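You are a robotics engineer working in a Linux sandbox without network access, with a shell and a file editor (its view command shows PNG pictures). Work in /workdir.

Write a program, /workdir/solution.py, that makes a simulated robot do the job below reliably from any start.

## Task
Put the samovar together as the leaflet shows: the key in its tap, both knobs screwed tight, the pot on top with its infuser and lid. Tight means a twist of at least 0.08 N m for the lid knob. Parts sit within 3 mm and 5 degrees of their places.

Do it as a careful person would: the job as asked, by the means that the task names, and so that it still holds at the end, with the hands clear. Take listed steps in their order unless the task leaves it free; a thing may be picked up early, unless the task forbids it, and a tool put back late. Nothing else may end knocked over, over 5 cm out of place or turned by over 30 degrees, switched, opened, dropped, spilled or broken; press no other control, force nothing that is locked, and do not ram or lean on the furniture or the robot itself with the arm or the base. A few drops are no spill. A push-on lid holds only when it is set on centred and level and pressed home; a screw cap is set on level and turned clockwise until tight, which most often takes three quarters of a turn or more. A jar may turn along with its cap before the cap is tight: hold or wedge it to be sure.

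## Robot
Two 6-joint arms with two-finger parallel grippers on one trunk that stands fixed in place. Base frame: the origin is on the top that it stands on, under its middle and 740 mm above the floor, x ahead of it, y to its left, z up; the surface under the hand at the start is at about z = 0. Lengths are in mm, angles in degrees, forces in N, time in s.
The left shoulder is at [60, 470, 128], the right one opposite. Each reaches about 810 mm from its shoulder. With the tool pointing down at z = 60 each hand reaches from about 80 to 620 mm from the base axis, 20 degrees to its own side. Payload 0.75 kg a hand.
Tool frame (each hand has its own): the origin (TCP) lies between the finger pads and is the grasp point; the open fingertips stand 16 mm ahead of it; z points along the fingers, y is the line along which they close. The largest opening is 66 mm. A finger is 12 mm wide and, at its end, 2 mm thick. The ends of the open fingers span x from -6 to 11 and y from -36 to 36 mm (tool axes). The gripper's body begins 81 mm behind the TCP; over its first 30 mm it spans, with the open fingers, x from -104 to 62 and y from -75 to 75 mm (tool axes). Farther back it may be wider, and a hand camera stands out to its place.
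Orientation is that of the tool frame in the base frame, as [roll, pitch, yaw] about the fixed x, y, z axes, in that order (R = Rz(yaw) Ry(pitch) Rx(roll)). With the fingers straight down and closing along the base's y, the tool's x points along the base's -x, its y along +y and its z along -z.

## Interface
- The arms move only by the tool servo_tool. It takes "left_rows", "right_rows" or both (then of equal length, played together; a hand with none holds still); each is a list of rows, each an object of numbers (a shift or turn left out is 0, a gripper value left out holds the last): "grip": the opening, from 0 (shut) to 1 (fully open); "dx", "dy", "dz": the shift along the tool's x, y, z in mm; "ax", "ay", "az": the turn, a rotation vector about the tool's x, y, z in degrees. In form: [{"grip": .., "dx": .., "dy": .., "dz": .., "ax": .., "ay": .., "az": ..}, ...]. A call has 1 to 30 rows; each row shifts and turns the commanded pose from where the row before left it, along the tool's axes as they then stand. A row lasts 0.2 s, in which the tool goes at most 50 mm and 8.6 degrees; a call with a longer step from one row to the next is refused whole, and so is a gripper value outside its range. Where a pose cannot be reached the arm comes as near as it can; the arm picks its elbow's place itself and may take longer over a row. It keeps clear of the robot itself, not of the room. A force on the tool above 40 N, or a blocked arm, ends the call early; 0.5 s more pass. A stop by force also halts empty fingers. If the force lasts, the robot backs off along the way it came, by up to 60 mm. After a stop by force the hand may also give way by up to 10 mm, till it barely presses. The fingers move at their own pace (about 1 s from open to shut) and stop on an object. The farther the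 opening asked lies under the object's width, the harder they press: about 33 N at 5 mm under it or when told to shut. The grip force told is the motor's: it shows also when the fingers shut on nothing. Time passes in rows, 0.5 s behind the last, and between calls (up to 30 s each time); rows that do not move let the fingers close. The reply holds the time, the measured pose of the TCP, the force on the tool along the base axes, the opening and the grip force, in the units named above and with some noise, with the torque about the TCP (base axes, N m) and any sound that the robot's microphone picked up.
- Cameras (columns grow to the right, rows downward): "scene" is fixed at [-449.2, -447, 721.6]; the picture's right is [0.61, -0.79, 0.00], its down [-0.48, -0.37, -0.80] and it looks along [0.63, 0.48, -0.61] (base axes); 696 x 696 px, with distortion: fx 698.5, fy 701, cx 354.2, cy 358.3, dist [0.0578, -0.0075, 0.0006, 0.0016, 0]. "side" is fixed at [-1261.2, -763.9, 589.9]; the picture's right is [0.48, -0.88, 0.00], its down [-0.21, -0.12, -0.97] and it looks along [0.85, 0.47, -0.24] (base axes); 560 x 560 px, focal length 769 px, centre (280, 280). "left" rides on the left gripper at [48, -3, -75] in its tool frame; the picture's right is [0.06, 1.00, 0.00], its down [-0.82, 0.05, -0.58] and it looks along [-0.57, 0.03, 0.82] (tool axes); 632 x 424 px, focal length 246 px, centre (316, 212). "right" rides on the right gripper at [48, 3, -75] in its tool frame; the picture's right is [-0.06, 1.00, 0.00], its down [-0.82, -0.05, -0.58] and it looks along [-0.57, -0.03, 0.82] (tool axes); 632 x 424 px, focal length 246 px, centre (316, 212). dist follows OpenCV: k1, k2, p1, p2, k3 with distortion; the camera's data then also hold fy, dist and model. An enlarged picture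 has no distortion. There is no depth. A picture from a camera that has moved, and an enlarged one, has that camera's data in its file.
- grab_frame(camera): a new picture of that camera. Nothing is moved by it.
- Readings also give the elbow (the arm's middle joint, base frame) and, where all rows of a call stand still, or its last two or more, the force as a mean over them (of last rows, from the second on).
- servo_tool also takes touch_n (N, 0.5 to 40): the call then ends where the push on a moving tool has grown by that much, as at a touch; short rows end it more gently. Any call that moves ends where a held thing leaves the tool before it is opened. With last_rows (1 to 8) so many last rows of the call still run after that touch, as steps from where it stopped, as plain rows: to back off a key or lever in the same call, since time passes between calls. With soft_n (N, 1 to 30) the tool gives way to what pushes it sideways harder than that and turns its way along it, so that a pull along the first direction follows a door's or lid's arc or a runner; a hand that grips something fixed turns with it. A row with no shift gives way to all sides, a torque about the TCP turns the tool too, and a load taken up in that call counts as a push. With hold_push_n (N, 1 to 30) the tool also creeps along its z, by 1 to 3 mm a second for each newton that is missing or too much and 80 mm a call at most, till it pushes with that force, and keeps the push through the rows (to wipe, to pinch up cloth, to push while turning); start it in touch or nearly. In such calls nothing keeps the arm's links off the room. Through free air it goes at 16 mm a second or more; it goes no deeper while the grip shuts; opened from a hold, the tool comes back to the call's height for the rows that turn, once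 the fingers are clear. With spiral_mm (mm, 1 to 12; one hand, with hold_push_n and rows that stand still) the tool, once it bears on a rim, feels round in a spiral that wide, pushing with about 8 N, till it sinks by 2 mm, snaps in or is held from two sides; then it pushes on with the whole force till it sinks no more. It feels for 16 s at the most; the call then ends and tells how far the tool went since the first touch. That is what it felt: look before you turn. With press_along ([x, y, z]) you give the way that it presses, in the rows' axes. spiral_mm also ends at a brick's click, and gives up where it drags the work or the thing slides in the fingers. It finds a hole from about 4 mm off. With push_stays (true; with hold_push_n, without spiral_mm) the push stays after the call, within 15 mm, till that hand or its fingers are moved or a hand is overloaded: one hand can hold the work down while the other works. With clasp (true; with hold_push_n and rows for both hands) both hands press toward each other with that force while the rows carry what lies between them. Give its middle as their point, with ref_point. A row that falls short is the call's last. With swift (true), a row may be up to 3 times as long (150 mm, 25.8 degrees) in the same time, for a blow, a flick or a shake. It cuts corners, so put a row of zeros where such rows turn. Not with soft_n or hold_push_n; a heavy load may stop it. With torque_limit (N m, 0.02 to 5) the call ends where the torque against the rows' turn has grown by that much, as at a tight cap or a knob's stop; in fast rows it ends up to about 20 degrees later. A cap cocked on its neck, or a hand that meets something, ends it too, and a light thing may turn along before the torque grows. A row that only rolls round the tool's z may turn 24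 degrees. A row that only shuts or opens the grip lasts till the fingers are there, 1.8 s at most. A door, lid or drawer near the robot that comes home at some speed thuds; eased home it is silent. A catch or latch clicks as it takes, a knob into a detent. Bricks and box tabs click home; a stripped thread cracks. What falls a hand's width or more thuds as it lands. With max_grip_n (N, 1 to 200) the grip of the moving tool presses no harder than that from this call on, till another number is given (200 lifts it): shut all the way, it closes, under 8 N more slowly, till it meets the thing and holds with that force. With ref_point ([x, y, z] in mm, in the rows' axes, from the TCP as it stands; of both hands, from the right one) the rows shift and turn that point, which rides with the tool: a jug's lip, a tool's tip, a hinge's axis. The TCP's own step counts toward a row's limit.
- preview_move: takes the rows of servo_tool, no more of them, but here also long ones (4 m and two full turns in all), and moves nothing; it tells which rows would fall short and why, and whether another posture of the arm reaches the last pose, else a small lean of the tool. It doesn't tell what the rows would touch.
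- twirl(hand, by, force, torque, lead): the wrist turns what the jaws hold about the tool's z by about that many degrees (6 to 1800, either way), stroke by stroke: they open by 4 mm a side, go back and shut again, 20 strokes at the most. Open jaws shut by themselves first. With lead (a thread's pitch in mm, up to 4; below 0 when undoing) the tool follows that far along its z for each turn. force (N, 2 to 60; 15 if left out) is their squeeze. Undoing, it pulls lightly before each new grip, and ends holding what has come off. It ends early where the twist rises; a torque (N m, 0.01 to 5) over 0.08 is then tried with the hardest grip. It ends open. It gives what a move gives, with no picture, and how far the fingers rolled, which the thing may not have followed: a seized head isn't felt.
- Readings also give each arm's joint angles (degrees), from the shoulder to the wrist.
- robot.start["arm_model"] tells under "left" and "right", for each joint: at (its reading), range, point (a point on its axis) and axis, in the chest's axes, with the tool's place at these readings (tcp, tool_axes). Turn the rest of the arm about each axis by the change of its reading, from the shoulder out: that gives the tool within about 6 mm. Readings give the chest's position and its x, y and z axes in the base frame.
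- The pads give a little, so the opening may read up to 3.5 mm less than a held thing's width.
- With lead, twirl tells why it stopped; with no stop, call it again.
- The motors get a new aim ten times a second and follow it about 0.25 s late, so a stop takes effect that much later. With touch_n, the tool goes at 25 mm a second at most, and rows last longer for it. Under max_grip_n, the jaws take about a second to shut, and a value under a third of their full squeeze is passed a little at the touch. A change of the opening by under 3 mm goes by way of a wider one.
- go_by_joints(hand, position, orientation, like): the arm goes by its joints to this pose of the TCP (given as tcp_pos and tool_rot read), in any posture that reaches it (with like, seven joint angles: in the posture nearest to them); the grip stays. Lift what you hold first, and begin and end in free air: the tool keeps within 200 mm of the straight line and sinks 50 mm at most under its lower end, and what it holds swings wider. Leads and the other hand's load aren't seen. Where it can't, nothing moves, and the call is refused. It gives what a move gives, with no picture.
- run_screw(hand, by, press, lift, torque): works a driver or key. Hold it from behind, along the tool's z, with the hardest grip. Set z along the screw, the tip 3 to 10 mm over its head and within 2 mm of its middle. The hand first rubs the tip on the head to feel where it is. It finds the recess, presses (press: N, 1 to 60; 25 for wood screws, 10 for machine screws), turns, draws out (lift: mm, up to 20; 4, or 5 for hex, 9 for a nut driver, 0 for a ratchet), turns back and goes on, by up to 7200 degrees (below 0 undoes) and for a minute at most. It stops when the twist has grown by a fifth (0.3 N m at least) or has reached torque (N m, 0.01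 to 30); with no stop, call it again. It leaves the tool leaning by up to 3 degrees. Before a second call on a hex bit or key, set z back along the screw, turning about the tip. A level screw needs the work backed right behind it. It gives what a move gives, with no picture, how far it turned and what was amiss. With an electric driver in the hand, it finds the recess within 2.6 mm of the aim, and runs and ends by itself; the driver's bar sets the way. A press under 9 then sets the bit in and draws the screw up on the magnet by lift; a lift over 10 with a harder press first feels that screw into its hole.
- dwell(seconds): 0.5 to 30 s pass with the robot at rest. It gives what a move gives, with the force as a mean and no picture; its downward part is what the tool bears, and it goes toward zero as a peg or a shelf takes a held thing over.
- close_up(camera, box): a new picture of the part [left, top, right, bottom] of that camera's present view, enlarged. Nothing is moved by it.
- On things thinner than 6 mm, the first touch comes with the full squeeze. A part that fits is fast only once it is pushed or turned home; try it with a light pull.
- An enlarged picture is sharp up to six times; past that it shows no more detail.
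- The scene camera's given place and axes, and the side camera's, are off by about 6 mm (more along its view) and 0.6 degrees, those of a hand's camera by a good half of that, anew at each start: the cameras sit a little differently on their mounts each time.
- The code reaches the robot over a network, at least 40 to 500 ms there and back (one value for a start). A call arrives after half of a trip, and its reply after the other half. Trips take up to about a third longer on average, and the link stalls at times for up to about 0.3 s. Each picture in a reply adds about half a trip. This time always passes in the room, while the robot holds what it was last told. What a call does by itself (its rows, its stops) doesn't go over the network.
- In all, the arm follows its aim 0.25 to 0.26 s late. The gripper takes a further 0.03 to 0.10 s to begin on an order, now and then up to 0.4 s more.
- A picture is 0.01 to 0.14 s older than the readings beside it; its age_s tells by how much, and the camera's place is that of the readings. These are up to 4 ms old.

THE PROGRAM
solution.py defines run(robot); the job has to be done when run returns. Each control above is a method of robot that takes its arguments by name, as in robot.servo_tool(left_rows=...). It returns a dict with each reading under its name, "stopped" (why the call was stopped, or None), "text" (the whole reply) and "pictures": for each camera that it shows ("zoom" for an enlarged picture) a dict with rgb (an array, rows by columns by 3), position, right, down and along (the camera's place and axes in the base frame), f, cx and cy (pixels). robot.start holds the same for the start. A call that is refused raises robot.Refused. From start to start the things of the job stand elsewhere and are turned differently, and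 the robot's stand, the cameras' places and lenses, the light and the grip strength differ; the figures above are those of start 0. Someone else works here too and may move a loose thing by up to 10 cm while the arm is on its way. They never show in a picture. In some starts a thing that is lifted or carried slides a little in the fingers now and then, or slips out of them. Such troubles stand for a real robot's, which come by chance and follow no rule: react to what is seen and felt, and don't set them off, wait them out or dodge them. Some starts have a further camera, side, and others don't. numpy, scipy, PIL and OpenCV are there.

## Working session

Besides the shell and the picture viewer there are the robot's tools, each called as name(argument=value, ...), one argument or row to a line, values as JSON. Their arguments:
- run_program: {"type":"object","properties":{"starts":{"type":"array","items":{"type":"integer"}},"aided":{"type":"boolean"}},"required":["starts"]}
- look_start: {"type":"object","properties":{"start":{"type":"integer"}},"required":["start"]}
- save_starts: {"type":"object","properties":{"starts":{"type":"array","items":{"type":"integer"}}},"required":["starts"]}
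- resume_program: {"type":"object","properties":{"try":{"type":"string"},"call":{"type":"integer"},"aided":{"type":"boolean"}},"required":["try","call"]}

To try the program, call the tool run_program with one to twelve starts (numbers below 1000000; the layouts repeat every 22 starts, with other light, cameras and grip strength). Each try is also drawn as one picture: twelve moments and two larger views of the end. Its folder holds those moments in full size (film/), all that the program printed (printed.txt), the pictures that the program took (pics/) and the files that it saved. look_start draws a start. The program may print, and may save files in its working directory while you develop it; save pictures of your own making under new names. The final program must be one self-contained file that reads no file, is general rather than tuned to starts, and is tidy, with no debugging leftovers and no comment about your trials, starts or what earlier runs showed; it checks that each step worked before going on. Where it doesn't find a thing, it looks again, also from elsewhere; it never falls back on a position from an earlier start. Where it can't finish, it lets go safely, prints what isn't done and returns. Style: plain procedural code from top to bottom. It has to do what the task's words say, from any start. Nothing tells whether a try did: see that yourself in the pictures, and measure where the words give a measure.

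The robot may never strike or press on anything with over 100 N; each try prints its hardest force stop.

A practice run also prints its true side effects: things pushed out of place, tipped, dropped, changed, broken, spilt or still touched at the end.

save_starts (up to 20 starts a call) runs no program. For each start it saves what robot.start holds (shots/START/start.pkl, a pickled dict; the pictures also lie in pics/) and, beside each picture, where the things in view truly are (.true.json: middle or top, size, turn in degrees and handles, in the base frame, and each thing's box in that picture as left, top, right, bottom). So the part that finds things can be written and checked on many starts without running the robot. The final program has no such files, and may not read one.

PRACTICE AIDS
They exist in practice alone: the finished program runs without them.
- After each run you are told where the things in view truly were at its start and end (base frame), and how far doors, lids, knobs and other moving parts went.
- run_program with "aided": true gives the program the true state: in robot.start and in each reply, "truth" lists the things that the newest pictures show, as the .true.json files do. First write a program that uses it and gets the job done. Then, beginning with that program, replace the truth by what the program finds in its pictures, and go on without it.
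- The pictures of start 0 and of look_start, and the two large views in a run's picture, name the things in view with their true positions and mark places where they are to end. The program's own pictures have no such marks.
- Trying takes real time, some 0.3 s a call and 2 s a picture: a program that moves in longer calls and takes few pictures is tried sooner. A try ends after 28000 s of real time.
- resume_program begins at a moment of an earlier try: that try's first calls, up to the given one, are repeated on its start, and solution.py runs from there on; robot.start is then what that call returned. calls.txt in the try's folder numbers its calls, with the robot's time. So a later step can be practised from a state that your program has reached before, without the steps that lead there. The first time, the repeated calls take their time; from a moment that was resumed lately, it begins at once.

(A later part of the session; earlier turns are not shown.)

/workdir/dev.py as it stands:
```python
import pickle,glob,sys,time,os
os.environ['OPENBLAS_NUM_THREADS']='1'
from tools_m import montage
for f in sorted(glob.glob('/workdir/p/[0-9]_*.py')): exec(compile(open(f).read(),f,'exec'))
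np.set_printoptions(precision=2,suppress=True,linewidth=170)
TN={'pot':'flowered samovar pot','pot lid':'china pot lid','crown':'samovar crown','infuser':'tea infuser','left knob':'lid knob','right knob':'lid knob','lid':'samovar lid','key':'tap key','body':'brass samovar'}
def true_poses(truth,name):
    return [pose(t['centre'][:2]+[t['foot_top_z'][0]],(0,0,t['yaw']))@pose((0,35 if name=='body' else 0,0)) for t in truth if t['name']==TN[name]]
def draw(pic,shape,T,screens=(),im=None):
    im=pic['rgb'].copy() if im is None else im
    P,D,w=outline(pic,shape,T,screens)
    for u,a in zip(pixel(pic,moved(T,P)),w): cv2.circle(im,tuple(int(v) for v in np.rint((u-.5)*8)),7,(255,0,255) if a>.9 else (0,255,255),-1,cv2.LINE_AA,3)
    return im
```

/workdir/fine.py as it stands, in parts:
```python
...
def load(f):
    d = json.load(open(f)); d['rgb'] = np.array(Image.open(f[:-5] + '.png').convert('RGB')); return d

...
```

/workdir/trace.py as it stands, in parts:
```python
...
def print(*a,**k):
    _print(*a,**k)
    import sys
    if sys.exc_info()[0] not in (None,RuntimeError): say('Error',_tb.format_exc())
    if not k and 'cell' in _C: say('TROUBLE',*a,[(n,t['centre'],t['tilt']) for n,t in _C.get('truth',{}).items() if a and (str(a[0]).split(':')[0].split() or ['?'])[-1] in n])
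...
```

```bash
cd /workdir && for s in 308 311; do echo "=== $s"; awk '/ DROP pot/{f=1} f' runs/038_start$s/trace.txt | grep -E "DROP|confirm|plan|TROUBLE|REST|turn|SEAT|LINE|see .* (pot|body|crown|lid) " | cut -c1-170 | head -75; done
```

```text
=== 308
[290] DROP pot 4 28 [ 309.9 -218.7  102.9]
[290] TROUBLE pot: DROPPED [('flowered samovar pot', [235.0, -245.0, 49.0], 88), ('china pot lid', [180.0, -318.0, 21.0], 0)]
[297]   see right pot #213 share 0.27 sig 1.1 d [ 6.3 -4.6 -1.2] [ 0.4 -0.3  6.8] search
[297]   see right pot #214 share 0.29 sig 1.8 d [ 2.9 -3.4 -4.3] [-0.1  1.1  6. ] search
[297]   see right pot #215 share 0.26 sig 1.2 d [ 0.7 -6.4  3.7] [ 0.1  0.5 -1.9] search
[297]   see right pot #216 share 0.27 sig 1.3 d [-2.1  2.8 -2.6] [-4.7 -0.6 -1.1] search
[297]   see right pot #217 share 0.29 sig 1.4 d [  1.6 -11.4   7.5] [3.  3.6 5.1] search
[297]   see right pot #218 share 0.36 sig 0.7 d [  3.6 -10.2   1. ] [ 3.7 -1.2  2.7] search
[297] confirm right pot False [ 186.5 -243.3   51. ] 95 
[298]   see right pot #219 share 0.25 sig 2.3 d [ 2.1 -2.5  4.3] [ 1.  -1.5  0.1] search
[298]   see right pot #220 share 0.30 sig 1.5 d [ 0.8 -2.   0.9] [ 0.8 -0.8  4.6] search
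[298]   see right pot #221 share 0.28 sig 1.4 d [ 2.2 -3.4  4.4] [ 0.4 -0.6  1.8] search
[298]   see right pot #222 share 0.35 sig 1.8 d [ 1.5 -1.3 -3.2] [ -7.  -11.8  -2.2] search
[298]   see right pot #223 share 0.39 sig 1.8 d [ 4.5  0.9 -2. ] [-7.3  4.6  4.8] search
[298]   see right pot #224 share 0.31 sig 2.1 d [  3.   -1.2 -14.3] [ -1.  -11.5  -0.4] search
[298] confirm right pot False [ 220.5 -273.3   51. ] 95 
[299]   see right pot #225 share 0.26 sig 2.6 d [ -5.5 -12.   -0.9] [-1.2  1.9  3.3] search
[299]   see right pot #226 share 0.18 sig 3.3 d [-1.7 -2.5  1.4] [-2.5  1.1 -6.4] search
[299]   see right pot #227 share 0.21 sig 0.9 d [-6.5 -3.1  3.4] [ 0.1 -0.1 -1.2] search
[299]   see right pot #228 share 0.34 sig 1.3 d [-0.9 -1.4 -3.2] [ 3.1 -2.7  4.9] search
[299]   see right pot #229 share 0.21 sig 0.9 d [-0.6  5.4  0.5] [-2.3 -0.8 -6.1] search
[299]   see right pot #230 share 0.31 sig 0.9 d [-5.9  0.3 -0.2] [ 2.5 -1.2  5.6] search
[299] confirm right pot False [ 289.3 -193.4   28.2] 66 
[301]   see right pot lid #231 share 0.83 sig 1.8 d [-5.3 -2.8  0.1] [ 0.3  0.5 -0.9] 
[303]   see right pot #233 share 0.26 sig 2.2 d [12.6 -0.8 -0.2] [-1.4 -0.9 -3.2] search
[303]   see right pot #234 share 0.19 sig 1.2 d [ 0.9 -1.1  0.5] [ 0.1  0.7 -4.6] search
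[303]   see right pot #235 share 0.28 sig 1.5 d [12.5  0.8  0.8] [ 0.4 -1.2 -0.8] search
[303]   see right pot #236 share 0.32 sig 1.8 d [-4.9  0.7 -3.3] [ 1.2 12.4  3.3] search
[303]   see right pot #237 share 0.49 sig 1.6 d [ 0.7 -4.2  2.8] [ 8.4  1.2 -8.9] search
[303]   see right pot #238 share 0.29 sig 1.5 d [-0.   1.4 -0.5] [ 6.8  9.3 -1.1] search
[303] confirm right pot True [ 290.3 -247.5   28.2] 66 (array([ 289.7, -252.7,   30.4]), np.float64(90.9), 'lean', 66.5, [([250.0, -265.0, 46.0], 67), ([180.0, -318.0, 21
[305]   see right pot #239 share 0.49 sig 1.9 d [ 0.7 -1.2 -0.6] [ 0.5  0.3 -0.4] 
[305]   see right pot #240 share 0.49 sig 1.0 d [ 0.7 -1.3 -0.8] [ 1.8  0.6 -1.1] 
[305] turn right pot 0 joints [  84.    33.    43.4  -39.7   89.5 -117.9]
[305] plan right pot tilt -40 tool 27 joints [ 71.8  -4.4 131.8 -37.8  51.   78.8]
[308]   see right pot #241 share 0.53 sig 2.2 d [ 0.9  1.7 -0.5] [-0.6  0.2  0.5] 
[311]   see right pot #242 share 0.51 sig 2.1 d [ 0.6 -0.6 -0.2] [-0.8  0.2 -0.1] 
[311]   see right pot #243 share 0.52 sig 1.8 d [ 0.6 -0.6 -0.3] [-4.3 -0.4  1.5] 
[319]   see right pot #244 share 0.48 sig 0.4 d [ 0.3 -0.4 -0.1] [ 0.4  0.2 -0.4] 
[319]   see right pot #245 share 0.48 sig 0.2 d [ 0.3 -0.5 -0.1] [-0.6 -0.  -0.1] 
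[319]   see right pot #246 share 0.48 sig 0.4 d [0.6 0.2 0.8] [ 0.3 -1.5  0.8] 
[319]   see right pot #247 share 0.46 sig 2.2 d [ -4.2  -4.  -18.5] [-1.3 13.4 -2.5] 
[319]   see right pot #248 share 0.33 sig 3.4 d [17.4  4.3 20. ] [  3.9 -20.5   2.8] 
[319]   see right pot #249 share 0.26 sig 3.7 d [  1.5   0.6 -32.2] [-5.6 22.3  0.6] 
[319]   see right pot #250 share 0.32 sig 1.0 d [-2.1 -5.2  0.8] [-2.7  1.9 -2.7] 
[319]   see right pot #251 share 0.22 sig 2.7 d [  9.4   0.7 -18.5] [-0.2 11.2  1.6] 
[319]   see right pot #252 share 0.26 sig 2.2 d [9.8 0.  9.2] [ 0.9 -8.5  0.7] 
[319]   see right pot #253 share 0.49 sig 2.0 d [-3.7 -2.6  6.1] [-0.5 -1.7 -0.6] 
[319]   see right pot #254 share 0.49 sig 2.1 d [ 1.8 -1.8  8.5] [ 0.4 -1.5 -1.5] 
[319]   see right pot #255 share 0.50 sig 3.4 d [ 5.8  1.6 11.3] [ 0.7 -1.3  0.7] 
[319]   see right pot #256 share 0.50 sig 2.0 d [-3.5 -3.  -2. ] [-0.8 -1.7 -0.9] 
[319]   see right pot #257 share 0.50 sig 0.4 d [ 0.3 -0.4 -0.1] [-2.4 -0.3  0.8] 
[319]   see right pot #258 share 0.49 sig 1.7 d [5.9 1.4 3.3] [ 0.2 -1.4  0.7] 
[319]   see right pot #259 share 0.42 sig 2.5 d [ -6.7  -0.5 -12.9] [-0.4  5.3  1.8] 
[319]   see right pot #260 share 0.50 sig 2.1 d [ 0.1  0.1 -7.2] [0.5 0.3 0.4] 
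[319]   see right pot #261 share 0.48 sig 2.3 d [ 5.9  1.5 -3.6] [ 1.2 -1.3  0.3] 
[319]   see right pot #262 share 0.34 sig 3.1 d [-11.6  -2.7 -25.1] [-2.5 17.3 -0.4] 
[319]   see right pot #263 share 0.44 sig 4.0 d [ -0.7   2.9 -11.5] [ 1.  -0.4  5.1] 
[319]   see right pot #264 share 0.51 sig 3.9 d [ 5.9  1.5 -8.7] [-8.7 -2.7  4.8] 
[319]   see right pot #265 share 0.18 sig 2.3 d [ 4.9 -3.5  7. ] [ -4.1 -10.3  -1.7] 
[319]   see right pot #266 share 0.28 sig 2.7 d [ -8.    3.  -20.2] [ 3.5 14.1  2.9] 
[319]   see right pot #267 share 0.51 sig 4.7 d [  5.3   1.6 -14.5] [0.7 0.3 0.6] 
[319] turn right pot 0 joints [  83.8   32.8   43.5  -39.8   89.4 -119.4]
[323]   see right pot #268 share 0.47 sig 2.5 d [-0.1 -0.6 -0.2] [-1.1  0.5  1.1] 
[323]   see right pot #269 share 0.50 sig 1.0 d [-0.3 -0.7 -0.1] [-1.1  0.7  2.1] 
[323]   see right pot #270 share 0.45 sig 0.9 d [ 0.6 -0.6 -0.7] [-1.  -0.2 -7. ] 
[323]   see right pot #271 share 0.48 sig 2.5 d [19.2  4.8 -2.9] [  3.2 -14.    1.6] 
[323]   see right pot #272 share 0.49 sig 2.5 d [-17.1  -5.7  -4.3] [-4.1 13.3 -4.5] 
[323]   see right pot #273 share 0.27 sig 2.0 d [14.3  2.  -4.8] [  2.  -10.2   2.5] 
[323]   see right pot #274 share 0.36 sig 1.1 d [-4.7  5.1  0.4] [3.6 2.  2.4] 
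[323]   see right pot #275 share 0.24 sig 3.5 d [ 20.7   1.6 -17.2] [  4.6 -18.6   1. ] 
[323]   see right pot #276 share 0.28 sig 2.1 d [-8.  -3.6 -3.4] [ 3.3  6.6 -2.6] 
[323]   see right pot #277 share 0.36 sig 2.7 d [0.3 3.1 6. ] [1.5 3.7 1.6] 
[323]   see right pot #278 share 0.51 sig 2.6 d [-0.1 -0.8  7.9] [-1.3  0.4  2.7] 
[323]   see right pot #279 share 0.48 sig 2.0 d [-4.6 -2.   4. ] [-1.2  0.4 -5.4] 
=== 311
[340] DROP pot 4 25 [ 302.1 -217.5  105.7]
[340] TROUBLE pot: DROPPED [('flowered samovar pot', [212.0, -228.0, 46.0], 67), ('china pot lid', [181.0, -309.0, 21.0], 0)]
[347]   see right pot #317 share 0.25 sig 3.2 d [-1.6  1.  -3.5] [ 1.6 -2.   6.2] search
[347]   see right pot #318 share 0.25 sig 1.7 d [-0.5  4.6  4.4] [ 0.3  0.8 -6.8] search
[347]   see right pot #319 share 0.21 sig 0.9 d [-7.7 -1.8 -1.7] [-0.3 -0.  -6.2] search
[347]   see right pot #320 share 0.24 sig 0.6 d [-0.3  1.7 -3.6] [ 3.1 -1.7  0.5] search
[347]   see right pot #321 share 0.22 sig 0.5 d [-2.2  3.1 -1.8] [ 1.1 -0.4 -2.9] search
[347]   see right pot #322 share 0.33 sig 1.1 d [0.6 0.5 4.2] [-5.3  1.5  1.1] search
[347] confirm right pot False [ 170.8 -265.2   51. ] 95 
[348]   see right pot #323 share 0.21 sig 1.7 d [-8.5 -1.9 -6. ] [0.3 0.2 2.4] search
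[348]   see right pot #324 share 0.19 sig 1.5 d [-7.7 -3.2 -3.6] [0.2 0.7 4.1] search
[348]   see right pot #325 share 0.20 sig 1.2 d [-3.7 -4.4 -0.1] [ 0.2 -1.  -0.1] search
[348]   see right pot #326 share 0.23 sig 1.0 d [ 0.2 -0.2 -4.9] [-0.6 -0.3  2.3] search
[348]   see right pot #327 share 0.17 sig 0.8 d [ 0.6 -0.8 -4.9] [ 5.5 -2.6  1.8] search
[348]   see right pot #328 share 0.31 sig 1.0 d [ 1.7 -4.5  2.7] [ 4.2 -1.5  5.8] search
[348] confirm right pot False [ 180.5 -202.7   51. ] 95 
[349]   see right pot #329 share 0.24 sig 2.4 d [-4.   5.3 -1.5] [ 1.4  1.  -1. ] search
[349]   see right pot #330 share 0.22 sig 2.0 d [-2.3  4.1 -0.4] [ 1.5 -0.6 -3.4] search
[349]   see right pot #331 share 0.20 sig 1.0 d [ 0.7 -6.6  2.6] [ 0.5 -0.5  0.9] search
[349]   see right pot #332 share 0.28 sig 1.6 d [ 1.9  4.9 -3.1] [-6.4  4.2 -6.2] search
[349]   see right pot #333 share 0.30 sig 1.1 d [ 1.5 -0.7  7.2] [ 3.2  5.2 -4.4] search
[349]   see right pot #334 share 0.34 sig 1.4 d [-10.2   1.5   7.5] [ 4.   7.1 -5.9] search
[349] confirm right pot False [ 170.5 -183.1   51. ] 95 
[351]   see right pot lid #335 share 0.79 sig 1.5 d [-1.1  1.7  1.8] [0.8 0.5 0.2] 
[354]   see right pot #338 share 0.20 sig 4.0 d [ 6.3  2.3 -4.4] [-0.6 -1.5  0.2] search
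[354]   see right pot #339 share 0.20 sig 1.7 d [-0.5  1.  -1. ] [ 0.3  0.7 -2.8] search
[354]   see right pot #340 share 0.20 sig 1.8 d [ 5.4  3.5 -6. ] [0.1 0.2 0.2] search
[354]   see right pot #341 share 0.45 sig 1.2 d [-0.1  0.1  4.8] [ 3.6 -5.2 -0.9] search
[354]   see right pot #342 share 0.45 sig 1.0 d [-0.1  0.1  4.8] [ 0.7 -2.5  0.8] search
[354]   see right pot #343 share 0.29 sig 2.0 d [  3.2   5.2 -11.3] [ 4.4 12.2  4.1] search
[354] confirm right pot True [ 242.8 -256.8   28.2] 66 (array([ 243.6, -257.6,   31.7]), np.float64(44.2), 'lean', 67.2, [([211.0, -231.0, 46.0], 67), ([181.0, -309.0, 21
[356]   see right pot #344 share 0.48 sig 2.8 d [-2.4  2.  -0. ] [0.8 0.9 0.7] 
[356]   see right pot #345 share 0.48 sig 1.9 d [-2.4  2.  -0. ] [ 3.4 -1.5 -0.8] 
[356] turn right pot 0 joints [ 86.5  36.6  35.9 -39.8  96.   70.8]
[356] plan right pot tilt 40 tool 27 joints [ 81.4  15.7 109.4 -25.9  70.  -44.3]
[359]   see right pot #346 share 0.43 sig 3.8 d [-1.1  4.8  0. ] [-0.3  1.   0.7] 
[359]   see right pot #347 share 0.43 sig 1.7 d [-1.1  4.8 -0. ] [ 2.6 -1.5 -1. ] 
[360]   see right pot lid #348 share 0.19 sig 5.1 d [1.7 2.6 8.3] [-1.5 -0.8  0.7] 
[361]   see right pot lid #349 share 0.18 sig 1.6 d [-0.5  1.3 -1.6] [ 0.6 -0.  -0.1] 
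[361]   see right pot lid #350 share 0.69 sig 1.9 d [ 7.9  1.5 -0.5] [ 0.5 -0.8  1.2] 
[365]   see right pot #352 share 0.40 sig 3.8 d [-5.5 -2.1 -0.4] [-0.4  0.6 -0.9] 
[365]   see right pot #353 share 0.41 sig 1.8 d [-5.6 -2.1 -0.6] [ 1.4 -1.  -2. ] 
[378]   see right pot #354 share 0.34 sig 0.9 d [ 0.7 -0.3  0.9] [-1.5 -0.4  0.6] 
[378]   see right pot #355 share 0.34 sig 0.6 d [ 0.7 -0.4  0.9] [-1.5 -0.4  0.6] 
[378]   see right pot #356 share 0.34 sig 0.3 d [ 0.7 -0.3  0.8] [-1.4 -0.5  0.5] 
[378]   see right pot #357 share 0.31 sig 2.8 d [ 9.4 -7.  17.1] [-12.4 -11.3   1.6] 
[378]   see right pot #358 share 0.34 sig 2.3 d [ -3.4   3.8 -18.9] [ 9.6 10.1  0.4] 
[378]   see right pot #359 share 0.22 sig 1.5 d [2.3 2.3 1. ] [ 5.7 -4.5 -5.2] 
[378]   see right pot #360 share 0.29 sig 2.0 d [-2.  -3.   9.5] [-5.1 -8.6 -2.6] 
[378]   see right pot #361 share 0.18 sig 1.7 d [-4.6 10.5  0. ] [ 6.6  1.7 -3. ] 
[378]   see right pot #362 share 0.29 sig 3.0 d [  3.4  -6.3 -14.9] [12.8 -2.7  2.9] 
[378]   see right pot #363 share 0.32 sig 2.2 d [ 3.1 -3.7  4. ] [ 1.2  0.  -0.7] 
[378]   see right pot #364 share 0.34 sig 2.2 d [ 0.8 -0.3  8.9] [-1.2 -0.7  0.5] 
[378]   see right pot #365 share 0.34 sig 2.1 d [-3.1  4.1  4.3] [-3.   1.9  1.7] 
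[378]   see right pot #366 share 0.34 sig 1.8 d [ 4.5 -4.1  3.6] [-1.4 -0.5  0.5] 
[378]   see right pot #367 share 0.34 sig 0.4 d [ 0.6 -0.4  0.8] [-1.4 -0.6  0.4] 
[378]   see right pot #368 share 0.34 sig 2.0 d [-3.1  3.4 -1.7] [-1.5 -0.4  0.6] 
[378]   see right pot #369 share 0.34 sig 2.3 d [ 4.5 -4.1 -3.5] [-1.3 -0.6  0.5] 
[378]   see right pot #370 share 0.34 sig 2.4 d [ 0.6 -0.3 -6.3] [-1.2 -0.6  0.4] 
[378]   see right pot #371 share 0.35 sig 3.6 d [-3.   3.5 -8.7] [-1.2 -0.7  0.5] 
[378]   see right pot #372 share 0.34 sig 3.5 d [ 4.6 -4.1 -8.4] [-1.5 -0.5  0.6] 
[378]   see right pot #373 share 0.34 sig 4.0 d [  0.3  -0.3 -11.7] [ 2.6 -3.9 -2. ] 
[378]   see right pot #374 share 0.26 sig 2.9 d [-3.   1.5 -3.2] [ 1.1 -5.6 -3.5] 
[378]   see right pot #375 share 0.34 sig 4.8 d [  4.6  -4.1 -13.5] [-1.2 -0.7  0.5] 
[378]   see right pot #376 share 0.24 sig 2.3 d [-0.  -3.4 -1.3] [ 0.7 -6.3 -2.6] 
[378]   see right pot #377 share 0.23 sig 1.7 d [-3.3  0.4 -4.1] [ 7.8 -4.2 -4. ] 
[378] turn right pot 0 joints [ 88.   36.7  36.6 -42.3  95.1  70.3]
[381]   see right pot #378 share 0.34 sig 1.2 d [0.2 0.1 0.1] [ 0.2 -0.2 -0.9] 
[381]   see right pot #379 share 0.35 sig 0.3 d [0.8 0.  0.1] [ 0.1 -0.4  0.6] 
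[381]   see right pot #380 share 0.36 sig 0.4 d [0.3 0.1 0.1] [ 0.1 -0.2  2.9] 
[381]   see right pot #381 share 0.30 sig 2.5 d [-14.3  -0.6  -4.1] [-1.9 13.4  4.1] 
[381]   see right pot #382 share 0.36 sig 2.9 d [22.8  2.7 -2.8] [  2.2 -15.9   2.8] 
[381]   see right pot #383 share 0.24 sig 3.4 d [-19.6   3.5 -16.5] [ 3.1 18.   1. ] 
[381]   see right pot #384 share 0.28 sig 2.4 d [-7.3  2.6  3.1] [ 1.2  9.8 -2.3] 
[381]   see right pot #385 share 0.21 sig 3.0 d [-10.9  16.  -13.5] [ 9.  10.8  4. ] 
```

```bash
cd /workdir && for s in 301 304 305 306 308 309 310 311; do echo "=== $s"; grep -E "LINE crown|nudge.*crown [^|]*$|LINE pot" runs/038_start$s/trace.txt | cut -c1-130 | awk '/LINE pot/{p=$0; next} {print} END{print p}'; done
```

```text
=== 301
[244] LINE crown True lid -1.1,-0.2/0.5 (-1.6,0.7/0) | crown -1.2,-0.6 (-1.5,-0.3)
[259]   nudge lid -1.0,-0.3/0.1 (-1.5,-0.3/0) | crown -0.9,-1.0 (-0.5,-0.2)
[262]   nudge lid -1.1,-0.3/0.1 (-1.5,-0.3/0) | crown -0.6,-0.7 (-0.5,-0.2)
[265]   nudge lid -1.1,-0.3/0.1 (-1.5,-0.3/0) | crown -0.7,-0.9 (-0.5,-0.2)
[268]   nudge lid -1.1,-0.3/0.1 (-0.5,-0.2/0) | crown -1.2,-1.0 (-0.5,-0.2)
[271]   nudge lid -1.1,-0.3/0.1 (0.5,-0.2/0) | crown -0.1,-0.4 (1.4,0.9)
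[287] LINE crown True lid 0.5,-0.1/-0.0 (0.5,-0.2/0) | crown 0.8,0.2 (1.4,0.9)
[548] LINE pot True lid 0.6,-0.1/-0.1 (0.5,-0.2/0) | crown 0.5,0.5 (1.4,0.9) | pot -0.3,-0.1/1.0 (0.4,0.9/1) | infuser -0.6,-0.0 (
=== 304
[251] LINE crown True lid -0.7,-0.7/-0.4 (-0.5,-0.2/0) | crown -0.3,-0.5 (0.5,-0.2)
[275]   nudge lid -0.7,-0.6/-0.2 (-0.5,-0.2/0) | crown -0.6,-0.5 (-0.5,-0.2)
[278]   nudge lid -0.7,-0.5/-0.2 (-0.5,-0.2/0) | crown -0.7,-0.2 (-0.5,-0.2)
[281]   nudge lid -0.7,-0.5/-0.2 (-0.5,-0.2/0) | crown -1.1,0.6 (0.5,-0.2)
[284]   nudge lid -0.7,-0.5/-0.1 (-0.5,-0.2/0) | crown -0.9,0.8 (0.5,-0.2)
[287]   nudge lid -0.6,-0.5/-0.1 (0.5,-0.2/0) | crown -0.4,0.7 (1.5,-0.3)
[290]   nudge lid -0.6,-0.5/-0.1 (1.5,-0.3/0) | crown 0.0,0.4 (1.5,-0.3)
[306] LINE crown True lid 1.1,-0.5/-0.2 (1.5,-0.3/0) | crown 0.9,-0.6 (0.5,-0.2)

=== 305
[244] LINE crown True lid -0.8,1.4/0.4 (-0.3,1.7/1) | crown -1.0,1.2 (-0.3,1.7)
[259]   nudge lid -0.8,1.5/0.4 (-0.3,1.7/1) | crown -1.4,1.4 (-1.3,1.7)
[262]   nudge lid -0.8,1.5/0.4 (-0.3,1.7/1) | crown -1.2,1.0 (-1.3,1.7)
[265]   nudge lid -0.8,1.5/0.4 (-0.3,1.7/1) | crown -1.0,0.9 (-0.4,0.7)
[268]   nudge lid -0.8,1.5/0.4 (-0.4,0.7/1) | crown -0.1,0.5 (0.6,0.7)
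[271]   nudge lid -0.8,1.5/0.4 (0.6,0.7/0) | crown 0.4,-0.0 (0.6,-0.3)
[287] LINE crown True lid -0.0,0.1/0.6 (0.6,0.7/0) | crown 0.1,-0.2 (0.6,-0.3)
[415] LINE pot True lid 1.0,0.3/-0.0 (0.6,0.7/0) | crown 1.1,0.8 (-0.4,0.7) | pot 0.9,1.0/0.5 (-0.4,0.7/1) | infuser 1.0,1.8 (-0.3
=== 306
[219] LINE crown True lid -6.3,-5.0/0.3 (-4.9,-4.1/-1) | crown -4.5,-3.7 (-1.8,-3.2)
[244]   nudge lid -5.7,-5.4/-0.2 (-4.9,-4.1/-1) | crown -4.3,-3.4 (-3.8,-2.1)
[247]   nudge lid -5.7,-5.4/-0.2 (-4.9,-4.1/-1) | crown -3.5,-3.2 (-2.8,-2.2)
[250]   nudge lid -5.7,-5.4/-0.2 (-3.9,-4.1/-1) | crown -3.3,-3.1 (-1.8,-1.2)
[253]   nudge lid -5.7,-5.5/-0.2 (-2.8,-3.2/-1) | crown 0.1,-1.7 (-0.8,-1.3)
[256]   nudge lid -5.8,-5.4/-0.2 (-2.8,-3.2/-1) | crown 2.6,-1.4 (0.3,-0.3)
[259]   nudge lid -5.8,-5.4/-0.2 (-2.8,-3.2/-1) | crown 3.1,-0.7 (-0.7,-0.3)
[278] LINE crown True lid 0.9,1.1/-0.0 (1.3,0.7/0) | crown 1.1,1.6 (1.3,1.7)
[293]   nudge lid 0.9,1.3/0.2 (0.3,1.7/0) | crown 1.3,1.6 (-0.7,1.7)
[296]   nudge lid 0.9,1.3/0.2 (0.3,1.7/0) | crown 0.6,1.6 (-0.7,1.7)
[299]   nudge lid 0.9,1.4/0.2 (0.3,1.7/0) | crown 0.5,1.3 (-0.7,1.7)
[302]   nudge lid 0.9,1.4/0.2 (0.3,1.7/0) | crown 0.3,1.2 (-0.7,1.7)
[305]   nudge lid 0.9,1.4/0.2 (0.3,1.7/0) | crown 0.3,1.2 (-0.7,1.7)
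[308]   nudge lid 0.9,1.4/0.2 (0.3,1.7/0) | crown 0.3,1.1 (-0.7,0.7)
[326] LINE crown True lid 0.2,-0.4/1.0 (0.3,-0.3/0) | crown 0.0,-0.9 (0.2,-1.3)
[451] LINE pot True lid 0.3,-0.2/0.4 (0.3,-0.3/0) | crown 0.2,-0.0 (0.3,-0.3) | pot -1.2,0.4/-0.7 (-0.7,0.7/-1) | infuser -0.9,1.1
=== 308
[162] LINE crown True lid -1.0,-0.5/0.5 (0.0,-0.3/0) | crown -1.4,-0.5 (-1.0,-0.3)
[179]   nudge lid -1.0,-0.5/0.6 (0.0,-0.3/0) | crown -2.2,-0.3 (0.0,0.7)
[182]   nudge lid -1.1,-0.5/0.6 (0.0,-0.3/0) | crown -1.9,-0.3 (0.0,0.7)
[185]   nudge lid -1.0,-0.4/0.6 (2.0,0.7/0) | crown 0.5,1.0 (2.0,0.7)
[188]   nudge lid -1.0,-0.4/0.6 (2.0,0.7/0) | crown 0.8,1.2 (2.0,0.7)
[191]   nudge lid -1.1,-0.4/0.6 (2.0,0.7/0) | crown 0.3,2.1 (2.0,0.7)
[194]   nudge lid -1.1,-0.5/0.6 (2.0,0.7/0) | crown 0.2,1.3 (2.0,0.7)
[213] LINE crown True lid 1.9,0.1/0.4 (2.0,0.7/1) | crown 2.3,-0.1 (2.0,-0.3)
[238]   nudge lid 1.7,0.1/0.6 (2.0,0.7/1) | crown 1.2,0.4 (1.0,0.7)
[241]   nudge lid 1.8,0.1/0.6 (2.0,0.7/1) | crown 1.3,0.1 (1.0,0.7)
[244]   nudge lid 1.8,0.0/0.6 (1.0,0.7/1) | crown 1.4,-0.2 (1.0,0.7)
[247]   nudge lid 1.8,0.0/0.6 (1.0,-0.3/0) | crown 1.0,-0.7 (0.0,-0.3)
[250]   nudge lid 1.8,0.0/0.6 (0.0,-0.3/0) | crown 0.8,-0.7 (0.0,-0.3)
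[253]   nudge lid 1.8,0.1/0.6 (-1.0,-0.3/1) | crown -0.4,-0.6 (-1.0,-0.3)
[272] LINE crown True lid -0.9,-0.4/0.6 (-1.0,-0.3/1) | crown -1.2,-0.3 (-2.0,-0.3)
[431] LINE pot True lid -1.2,-0.5/0.6 (-1.0,-0.3/1) | crown -1.1,-0.6 (-2.0,-0.3) | pot 0.1,-0.6/1.7 (-2.0,0.7/145) | infuser 0.4,
=== 309
[270] LINE crown True lid -1.5,0.3/-0.5 (-2.0,-0.3/0) | crown -1.6,-0.1 (-2.0,-1.3)
[288]   nudge lid -1.5,0.3/-0.4 (-2.0,-0.3/0) | crown -2.0,0.1 (-2.0,-0.3)
[291]   nudge lid -1.5,0.4/-0.4 (-2.0,-0.3/0) | crown -1.3,0.3 (-2.0,-0.3)
[294]   nudge lid -1.5,0.4/-0.4 (-1.0,-0.3/0) | crown -0.2,0.4 (-1.0,-0.3)
[310] LINE crown True lid -0.5,0.2/-0.6 (-1.0,-0.3/0) | crown 0.1,0.2 (-1.0,-0.3)
[514] LINE pot True lid -0.7,0.1/-0.5 (-1.0,-0.3/0) | crown -0.5,0.0 (-1.0,-0.3) | pot 1.2,-0.1/1.2 (1.0,-0.3/1) | infuser 1.2,0.1
=== 310
[299] LINE crown True lid -0.7,1.0/-1.0 (0.3,1.7/-2) | crown -1.0,0.7 (-0.7,1.7)
[315]   nudge lid -0.7,0.9/-0.9 (0.4,0.7/-2) | crown -1.0,0.1 (-0.6,-0.3)
[318]   nudge lid -0.7,1.0/-0.9 (0.4,0.7/-2) | crown -0.6,0.0 (-0.6,-0.3)
[321]   nudge lid -0.7,1.0/-0.9 (0.4,0.7/-2) | crown -0.1,0.2 (0.4,-0.3)
[337] LINE crown True lid -0.2,0.5/-1.0 (0.4,0.7/-2) | crown 0.1,0.3 (0.4,-0.3)

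=== 311
[268] LINE crown True lid -1.6,0.6/0.3 (-1.2,0.0/0) | crown -1.7,0.7 (-1.2,0.0)
[287]   nudge lid -1.7,0.2/0.5 (-1.3,-1.0/0) | crown -2.6,-0.0 (-2.4,-1.9)
[290]   nudge lid -1.7,0.2/0.5 (-1.3,-1.0/0) | crown -2.7,-0.1 (-1.4,-2.0)
[293]   nudge lid -1.6,0.2/0.5 (0.7,-1.2/1) | crown 1.6,-0.5 (0.7,-1.2)
[296]   nudge lid -1.6,0.2/0.5 (0.7,-1.2/1) | crown 1.2,-1.2 (-0.4,-2.1)
[299]   nudge lid -1.6,0.2/0.5 (0.7,-1.2/1) | crown 0.8,-0.4 (-0.3,-1.1)
[302]   nudge lid -1.6,0.2/0.5 (-0.3,-1.1/1) | crown 0.4,-0.6 (-1.3,-1.0)
[321] LINE crown True lid -0.7,-0.5/0.0 (-0.3,-1.1/0) | crown -0.3,-0.3 (-0.3,-1.1)
```

```bash
cd /workdir && awk '/TROUBLE pot: the samovar is no/{f=1} f' runs/038_start311/trace.txt | grep -E "confirm|plan|TROUBLE|REST|travel|see .* (body|tap) " | cut -c1-170 | head -40; python - <<'EOF'
import pickle
for s in (302,):
    L=pickle.load(open(f'/workdir/runs/038_start{s}/log.pkl','rb')); last=None
    for e in L:
        b=e['truth'].get('brass samovar')
        if b and b['centre']!=last: print(s,e['call'],b['centre'],b['yaw']); last=b['centre']
EOF
grep -E "^\[(4[0-9]|[5-9][0-9]|10[0-9])\]" runs/038_start302/trace.txt | grep -E "travel|TROUBLE|DROP|gap|body|lowered" | cut -c1-150 | head -30
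```

```text
[395] TROUBLE pot: the samovar is no longer where it was [('flowered samovar pot', [226.0, 17.0, 282.0], 3), ('china pot lid', [181.0, -309.0, 21.0], 0)]
[398] travel right [ 210. -300.  260.] miss [ 1.4  1.3 -1.2 -0.1 -0.2 -0.2]
[399] travel left [230.   65.  351.3] miss [-0.6  0.1 -1.5  0.2 -0.3 -0. ]
[401]   see left body #484 share 0.55 sig 1.6 d [ 1.1 -3.8  0.8] [-0.3 -0.8  1.5] search
[401]   see left body #485 share 0.43 sig 1.0 d [-1.4 -1.6  0.1] [ 0.4 -0.1 -3.5] search
[401]   see left body #486 share 0.45 sig 2.1 d [-1.2 -0.7  0.9] [ 0.8 -0.1 -4.3] search
[401] confirm left body False [239.  13.   0.] 0 
[402]   see left body #487 share 0.26 sig 1.5 d [ 1.9 -6.4 -3.2] [ 0.1  0.5 -1. ] search
[402]   see left body #488 share 0.25 sig 4.0 d [ 0.4 -0.6  1.6] [ 1.3 -1.  -1.1] search
[402]   see left body #489 share 0.19 sig 2.3 d [-6.6 -8.2 -0.5] [-0.8 -0.4 -2.2] search
[402] confirm left body False [219. -21.   0.] 0 
[403]   see left body #490 share 0.20 sig 1.2 d [4.9 2.4 0.1] [-0.3  0.1  8.1] search
[403]   see left body #491 share 0.20 sig 1.4 d [0.4 6.8 2.3] [ 0.2 -0.4  3.1] search
[403]   see left body #492 share 0.20 sig 1.9 d [1.  7.9 0.5] [ 0.7 -0.5 -1.1] search
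[403] confirm left body False [273. -23.   0.] 0 
[404] travel left [183.5 116.1 351.3] miss [ 2.8 -0.3 -6.   0.5 -1.1  0.3]
[406]   see left body #493 share 0.50 sig 2.5 d [ 1.8 -4.  -1.4] [-0.8 -0.4 -1.7] search
[406]   see left body #494 share 0.47 sig 2.8 d [ 0.9 -3.1 -7.6] [ 0.9 -0.  -2.9] search
[406]   see left body #495 share 0.34 sig 3.5 d [ 4.5 -0.8 -2.7] [ 0.3 -1.5 -1.2] search
[406] confirm left body False [237.  13.   0.] 0 
[407]   see left body #496 share 0.39 sig 4.5 d [-0.5  5.2  2.2] [ 1.6 -0.6  5.2] search
[407]   see left body #497 share 0.32 sig 3.5 d [ 0.6  2.1 -7. ] [1.7 0.7 2.4] search
[407]   see left body #498 share 0.33 sig 1.3 d [-1.2  2.2  0.4] [ 0.3 -0.3 -7.5] search
[407] confirm left body False [275. -27.   0.] 0 
[408]   see left body #499 share 0.28 sig 4.9 d [-3.   2.4 -0.3] [ 0.1  2.4 -2. ] search
[408]   see left body #500 share 0.22 sig 1.7 d [ 0.2  1.9 -1.6] [-0.1  0.9  4.1] search
[408]   see left body #501 share 0.21 sig 1.3 d [0.6 5.1 0.2] [-0.5  0.4  0.3] search
[408] confirm left body False [235. -21.   0.] 0 
[409] travel left [264.2  25.3 338.1] miss [-2.5  2.3  4.9  0.1 -0.3 -0.5]
[411]   see left body #502 share 0.74 sig 1.4 d [-2.9  2.9  1.3] [-0.6  0.4  0.6] search
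[411]   see left body #503 share 0.65 sig 0.7 d [-1.7  6.  -1.6] [ 0.   0.1 -0.8] search
[411]   see left body #504 share 0.35 sig 1.3 d [-0.8  4.   1.7] [-0.3 -0.3 -7.8] search
[411] confirm left body False [239.   7.   0.] 0 
[412]   see left body #505 share 0.39 sig 2.5 d [-2.7 -2.6 -0.2] [ 0.3  1.3 -5.4] search
[412]   see left body #506 share 0.26 sig 1.1 d [ 1.7 -9.2 -1.7] [-0.1  0.2  4.6] search
[412]   see left body #507 share 0.39 sig 3.1 d [-4.9 -1.4  6.6] [-1.5  0.5 -4. ] search
[412] confirm left body False [217. -23.   0.] 0 
[413]   see left body #508 share 0.25 sig 2.4 d [ 3.7  0.3 -2.9] [-0.5 -0.4 -1.2] search
[413]   see left body #509 share 0.54 sig 1.0 d [ -8.7 -11.1   0.9] [-0.5  0.3  0.6] search
[413]   see left body #510 share 0.35 sig 1.9 d [ -9.6 -10.   -2.4] [0.9 0.4 6.7] search
302 6 [202.0, 37.0, 92.0] -91.0
302 54 [162.0, -25.0, 92.0] -89.0
[42] travel left [303.4 322.1 170.2] miss [-0.8 -1.5 -3.3 -0.4 -0.3  0.1]
[47] travel left [313.2 185.1 160.5] miss [-2.6  2.3  3.1  0.3 -0.1  0.2]
[52] travel left [  2.8 297.1 170.2] miss [ 2.   0.4 -1.7  1.1 -0.1 -0.2]
[55] travel left [210. 300. 260.] miss [-2.7 -0.9  1.2  0.   0.8 -0.1]
[56] travel right [ 174.5 -254.   169.9] miss [-0.7  0.2  6.   0.   1.3 -0.3]
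[68] travel right [  78.8 -292.4  169.9] miss [ 2.4  0.5  1.  -0.5  0.6 -0.4]
[71] travel right [ 210. -300.  260.] miss [-3.1  1.1 -0.2  0.2  0.5  0.2]
[72] travel left [230.7  66.1 351.1] miss [-2.2 -0.6  3.8  0.4  0.2  0.1]
[74]   see left body #42 share 0.64 sig 2.0 d [ 0.8 -3.  -1.2] [-0.9 -0.  -1.8] search
[74]   see left body #43 share 0.56 sig 1.7 d [ 0.6 -2.5 -1.2] [-0.7  0.1 -1.9] search
[74]   see left body #44 share 0.51 sig 1.5 d [ 0.7 -2.4 -1.2] [-0.6  0.1  4.1] search
[74] confirm left body True [205. -21.   0.] 0 (array([204. , -13.5,  -0. ]), np.float64(-90.4), 'lean', 0.0, [])
[76] travel left [204.8  40.5 280.5] miss [  0.5  -2.8 -10.2  -0.4  -1.3   0.5]
[77]   see left body #46 share 0.68 sig 1.5 d [ 1.4 -3.6  0.3] [-0.4 -0.3 -0.2] 
[79] travel left [148.2  26.6 280.5] miss [ -1.1   2.5 -10.6   1.3  -0.7  -0.5]
[80]   see left body #48 share 0.62 sig 3.3 d [1.  4.7 0.7] [1.  0.1 0.6] 
[82] travel left [210. 300. 260.] miss [ 3.2 -0.3  0.2  0.2  0.1  0.3]
[83] travel right [151.  -59.6 280.6] miss [-2.8  2.3  2.2 -0.4  0.2  0.2]
[84]   see right body #50 share 0.59 sig 1.8 d [-7.8 -8.3 -0.8] [-0.   0.6 -1.2] 
[86] travel right [201.7 -74.7 280.6] miss [ 0.6  0.9 -0.6 -0.2 -0.3  0.1]
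[87]   see right body #52 share 0.62 sig 1.4 d [0.4 0.4 0.5] [-0.1 -0.1 -0.5] 
[89] travel right [ 210. -300.  260.] miss [ 2.5 -0.4  0.8  0.2  0.4  0.2]
[90] travel left [199.7 306.  100.9] miss [ 0.7  0.7  0.4  0.  -0.3 -0.3]
[91] gap left 64 65.9 0.0
[101] gap left 0 49.8 24.4
[104] travel right [ 150.3 -199.3  321. ] miss [-0.2  0.6  1.9 -0.2 -0.2 -0. ]
[104] travel left [204.7 -22.5 252.5] miss [-248.3 -238.1 -102.8    0.6    0.     0.6]
[106] gap left 64 63.7 0.0
[106] DROP lid 12 22 [230.8 100.1 213.7]
[106] TROUBLE lid: DROPPED [('samovar lid', [241.0, 85.0, 24.0], 174), ('china pot lid', [187.0, -331.0, 21.0], 0), ('lid knob7', [71.0, 350.0, 18.0],
```

```bash
cd /workdir && cat mock.py | head -70; cat show.py; python - <<'EOF'
import pickle,glob,numpy as np
# how often did the samovar itself move in the aided runs?
for f in sorted(glob.glob('/workdir/runs/0[23]*_start*/log.pkl')):
    try: L=pickle.load(open(f,'rb'))
    except Exception as e: continue
    last=None
    for e in L:
        b=e.get('truth',{}).get('brass samovar')
        if b:
            if last is not None and np.linalg.norm(np.subtract(b['centre'],last))>12: print(f.split('/')[-2],e['call'],e['name'],last,b['centre'],[k for k,v in e['parent'].items() if v in('body','lid','tap','crown','left','right') and 'camera' not in k])
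            last=b['centre']
EOF
```

```text
"""logic-only mock: perfect arm, fits from ground truth. usage: mock.py start [event:call_or_name ...]"""
import os,sys,pickle,glob,json,time
os.environ['OPENBLAS_NUM_THREADS']='1'
D=os.environ.get('MD','/tmp/mock'); os.makedirs(D,exist_ok=True); os.chdir(D)
exec(compile(open('/workdir/solution.py').read(),'solution.py','exec'))
TN={'pot':'flowered samovar pot','pot lid':'china pot lid','crown':'samovar crown','infuser':'tea infuser','left knob':'lid knob','right knob':'lid knob','lid':'samovar lid','key':'tap key','body':'brass samovar'}
S=int(sys.argv[1]); EV=[a.split(':') for a in sys.argv[2:]]
st=pickle.load(open(f'/workdir/shots/{S}/start.pkl','rb')); tr={}
for f in glob.glob(f'/workdir/shots/{S}/pics/*.true.json'):
    for t in json.load(open(f))['things']: tr[(t['name'],tuple(t['centre']))]=t
W={n:sorted([pose(t['centre'][:2]+[t['foot_top_z'][0]+.2*(n!='body')],(0,0,t['yaw']))@pose((0,35 if n=='body' else 0,0)) for t in tr.values() if t['name']==TN[n]],key=lambda T:T[1,3])[-1 if n=='left knob' else 0] for n in TN}
def tw(n): return W['body']@pose(PARTS['tap']['seat']) if n=='tap' else W[n]
def seats(n):
    return [pose(moved(tw(PARTS[n]['support']),PARTS[m]['seat'])) for m in (['left knob','right knob'] if 'knob' in n else [n])]
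class Mock:
    class Refused(Exception): pass
    def __init__(s):
        s.start=st; s.cmd={h:read_tool(st,h) for h in HANDS}; s.T=dict(s.cmd); s.gap=dict(left=66.2,right=66.2); s.held={}; s.t=0; s.turn={}; s.q={}; s.n=0; s.pics=0
        s.mount={h:inv(s.T[h])@read_camera(st['pictures'][h]) for h in HANDS}
    def reply(s,stopped=None,f=0,tq=0.04,still=True):
        r=dict(stopped=stopped,text='',pictures={})
        for h in HANDS:
            r[h+'_tcp_pos']=s.T[h][:3,3].tolist(); r[h+'_tool_rot']=Rotation.from_matrix(s.T[h][:3,:3]).as_euler('xyz',degrees=True).tolist()
            r[h+'_finger_gap']=s.gap[h]; r[h+'_gripper_force']=0; r[h+'_ft_force']=[0,0,f]; r[h+'_wrist_torque']=[0,0,tq]
            if still and not stopped: r[h+'_mean force']=[0,0,f]
        return r
    def pic(s,h):
        C=s.T[h]@s.mount[h]; s.pics+=1; s.cam=C
        return dict(st['pictures'][h],position=C[:3,3],right=C[:3,0],down=C[:3,1],along=C[:3,2],C=C)
    def grab_frame(s,camera): return dict(s.reply(),pictures={camera:s.pic(camera)})
    def close_up(s,camera,box):
        assert 0<=box[0]<box[2]<=632 and 0<=box[1]<box[3]<=424,box
        return dict(stopped=None,text='',pictures={'zoom':s.pic(camera)})
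    def dwell(s,seconds): return s.reply()
    def servo_tool(s,**a):
        h='left' if 'left_rows' in a else 'right'; rows=a[h+'_rows']; assert 1<=len(rows)<=30; f=0; tq=.04; s.t+=.6; s.n+=1
        for k,row in enumerate(rows):
            d=np.array([row.get(c,0) for c in ('dx','dy','dz','ax','ay','az')]); s.t+=.2
            if np.linalg.norm(d[:3])>50 or np.linalg.norm(d[3:])>(24 if abs(d[:5]).max()<1e-9 else 8.6): raise s.Refused(f'step {d}')
            s.cmd[h]=twisted(s.cmd[h],d); A=_C['cell'][h]; qc=arm_joints(A,s.cmd[h]); s.q[h]=np.clip(s.q.get(h,qc),qc-SLACK/2,qc+SLACK/2); s.T[h]=arm_frames(A,s.q[h])[-1]
            if 'grip' in row:
                g=row['grip']*66.3; s.t+=.6
                if h in s.held and g>s.gap[h]:
                    n=s.held.pop(h)[0]
                    if moved(W[n],corners_of(n))[:,2].min()<20:
                        l=lean(W[n]); m=moved(W[n],middle_of(n)[0]); az=np.degrees(np.arctan2(W[n][1,2],W[n][0,2]))+90
                        if l<max(PARTS[n]['rights'],5)+2: W[n]=pose((*W[n][:2,3],8.2 if n=='key' else 4.2),(0,0,heading(W[n])))
                        else: W[n]=resting(n,pose(turn=(0,0,az))@pose(turn=(min(np.abs(PARTS[n]['lies']),key=lambda x:abs(x-l)),0,0)),(*m[:2],4.2),corners_of(n))
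                    if n=='infuser' and W[n][2,3]>200: W[n][2,3]=seats(n)[0][2,3]
                if g<5 and h not in s.held:
                    for n in TN:
                        if n!='body':
                            p=moved(inv(W[n]),moved(s.T[h],PARTS[n]['pad'])); gp=PARTS[n]['grip']
                            if np.hypot(np.hypot(*p[:2])-abs(gp[1]),p[2]-gp[2])<(5 if lean(W[n])<20 else 50): s.held[h]=(n,inv(s.T[h])@W[n],W[n].copy())
                s.gap[h]=width_at(s.held[h][0],inv(s.held[h][1]))-1 if h in s.held else g
            if h in s.held:
                n,G,W0=s.held[h]; P=s.T[h]@G
                on=[Q for Q in seats(n) if np.linalg.norm(P[:2,3]-Q[:2,3])<3]
                if 'knob' in n and on and P[2,3]<on[0][2,3]+5 and abs(d[5])>.5:
                    s.turn[n]=s.turn.get(n,0)+d[5]; tq=.04+max(0,s.turn[n]-1440)*.02
                    if 'torque_limit' in a and tq>.11: s.turn[n]-=4; W['lid']=W['lid']@pose(turn=(0,0,-1)); return s.reply('the torque grew by the amount asked')
                if on:
                    low=on[0][2,3]+(3*('knob' in n)+11*(n=='infuser'))*max(0,1-s.turn.get(n,0)/1440)
                    if P[2,3]<low or s.turn.get(n): f=(low-P[2,3])*2; up=pose((0,0,low-P[2,3])); P=up@P; s.T[h]=up@s.T[h]
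                low=moved(P,corners_of(n))[:,2].min()
                if low<4.2: up=pose((0,0,4.2-low)); P=up@P; s.T[h]=up@s.T[h]; f=(4.2-low)*2
                W[n]=P
                for e in EV:
                    if (e[1]==n or e[1]=='knob' and 'knob' in n) and P[2,3]>W0[2,3]+70 and e[0] in('drop','side','flip','lose','slide'):
                        EV.remove(e)
from dev import *
def load(run):
    L=pickle.load(open(glob.glob(f'/workdir/runs/{run}/log.pkl')[0],'rb'))
    for e in L: e['pic']=dict(e['pic'],rgb=cv2.imdecode(e['pic']['rgb'],1))
    return L
def shape_e(e,n): return PARTS[n]['shape']+[HOLDER]*(n=='key' and e['parent'].get('key') is None and lean(inv(e['view'])@e['poses']['key'])<25)
def screens_e(e):
    n=e['name']; s=[(hand_solids(e['gaps'][h]),e['poses'][h]) for h in HANDS]
    for o,T in e['poses'].items():
        if o in PARTS and o!=n and {o,n} not in ({'tap','body'},{'key','holder'}): s.append((shape_e(e,o),T))
    if n=='tap': s.append((PARTS['body']['shape'][:1],e['poses']['body']))
    return s
def pic_e(e,i,raw=False):
    im=e['pic']['rgb'].copy()
    if not raw: im=draw(e['pic'],shape_e(e,e['name']),e['fit'],screens_e(e))
    cv2.putText(im,f"#{i} {e['hand']} {e['name']} {e['share']:.2f}",(5,18),0,0.6,(255,255,0),2)
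    return im
if __name__=='__main__':
    L=load(sys.argv[1]); raw='raw' in sys.argv
    ids=[int(a) for a in sys.argv[2:] if a!='raw']
    montage([pic_e(L[i],i,raw) for i in ids],2 if len(ids)<=4 else 3,'/workdir/v/a.png',None if len(ids)<=4 else (480,322))
023_start8 89 lid [201.0, 11.0, 92.0] [196.0, -78.0, 102.0] ['lid', 'tap']
026_start6 46 right knob [228.0, -4.0, 92.0] [157.0, 19.0, 92.0] []
030_start122 55 right knob [203.0, 32.0, 92.0] [236.0, -27.0, 92.0] []
034_start181 118 lid [202.0, 2.0, 92.0] [267.0, 43.0, 92.0] ['tap']
035_start182 54 right knob [228.0, -4.0, 92.0] [306.0, 1.0, 92.0] []
038_start302 54 right knob [202.0, 37.0, 92.0] [162.0, -25.0, 92.0] []
```

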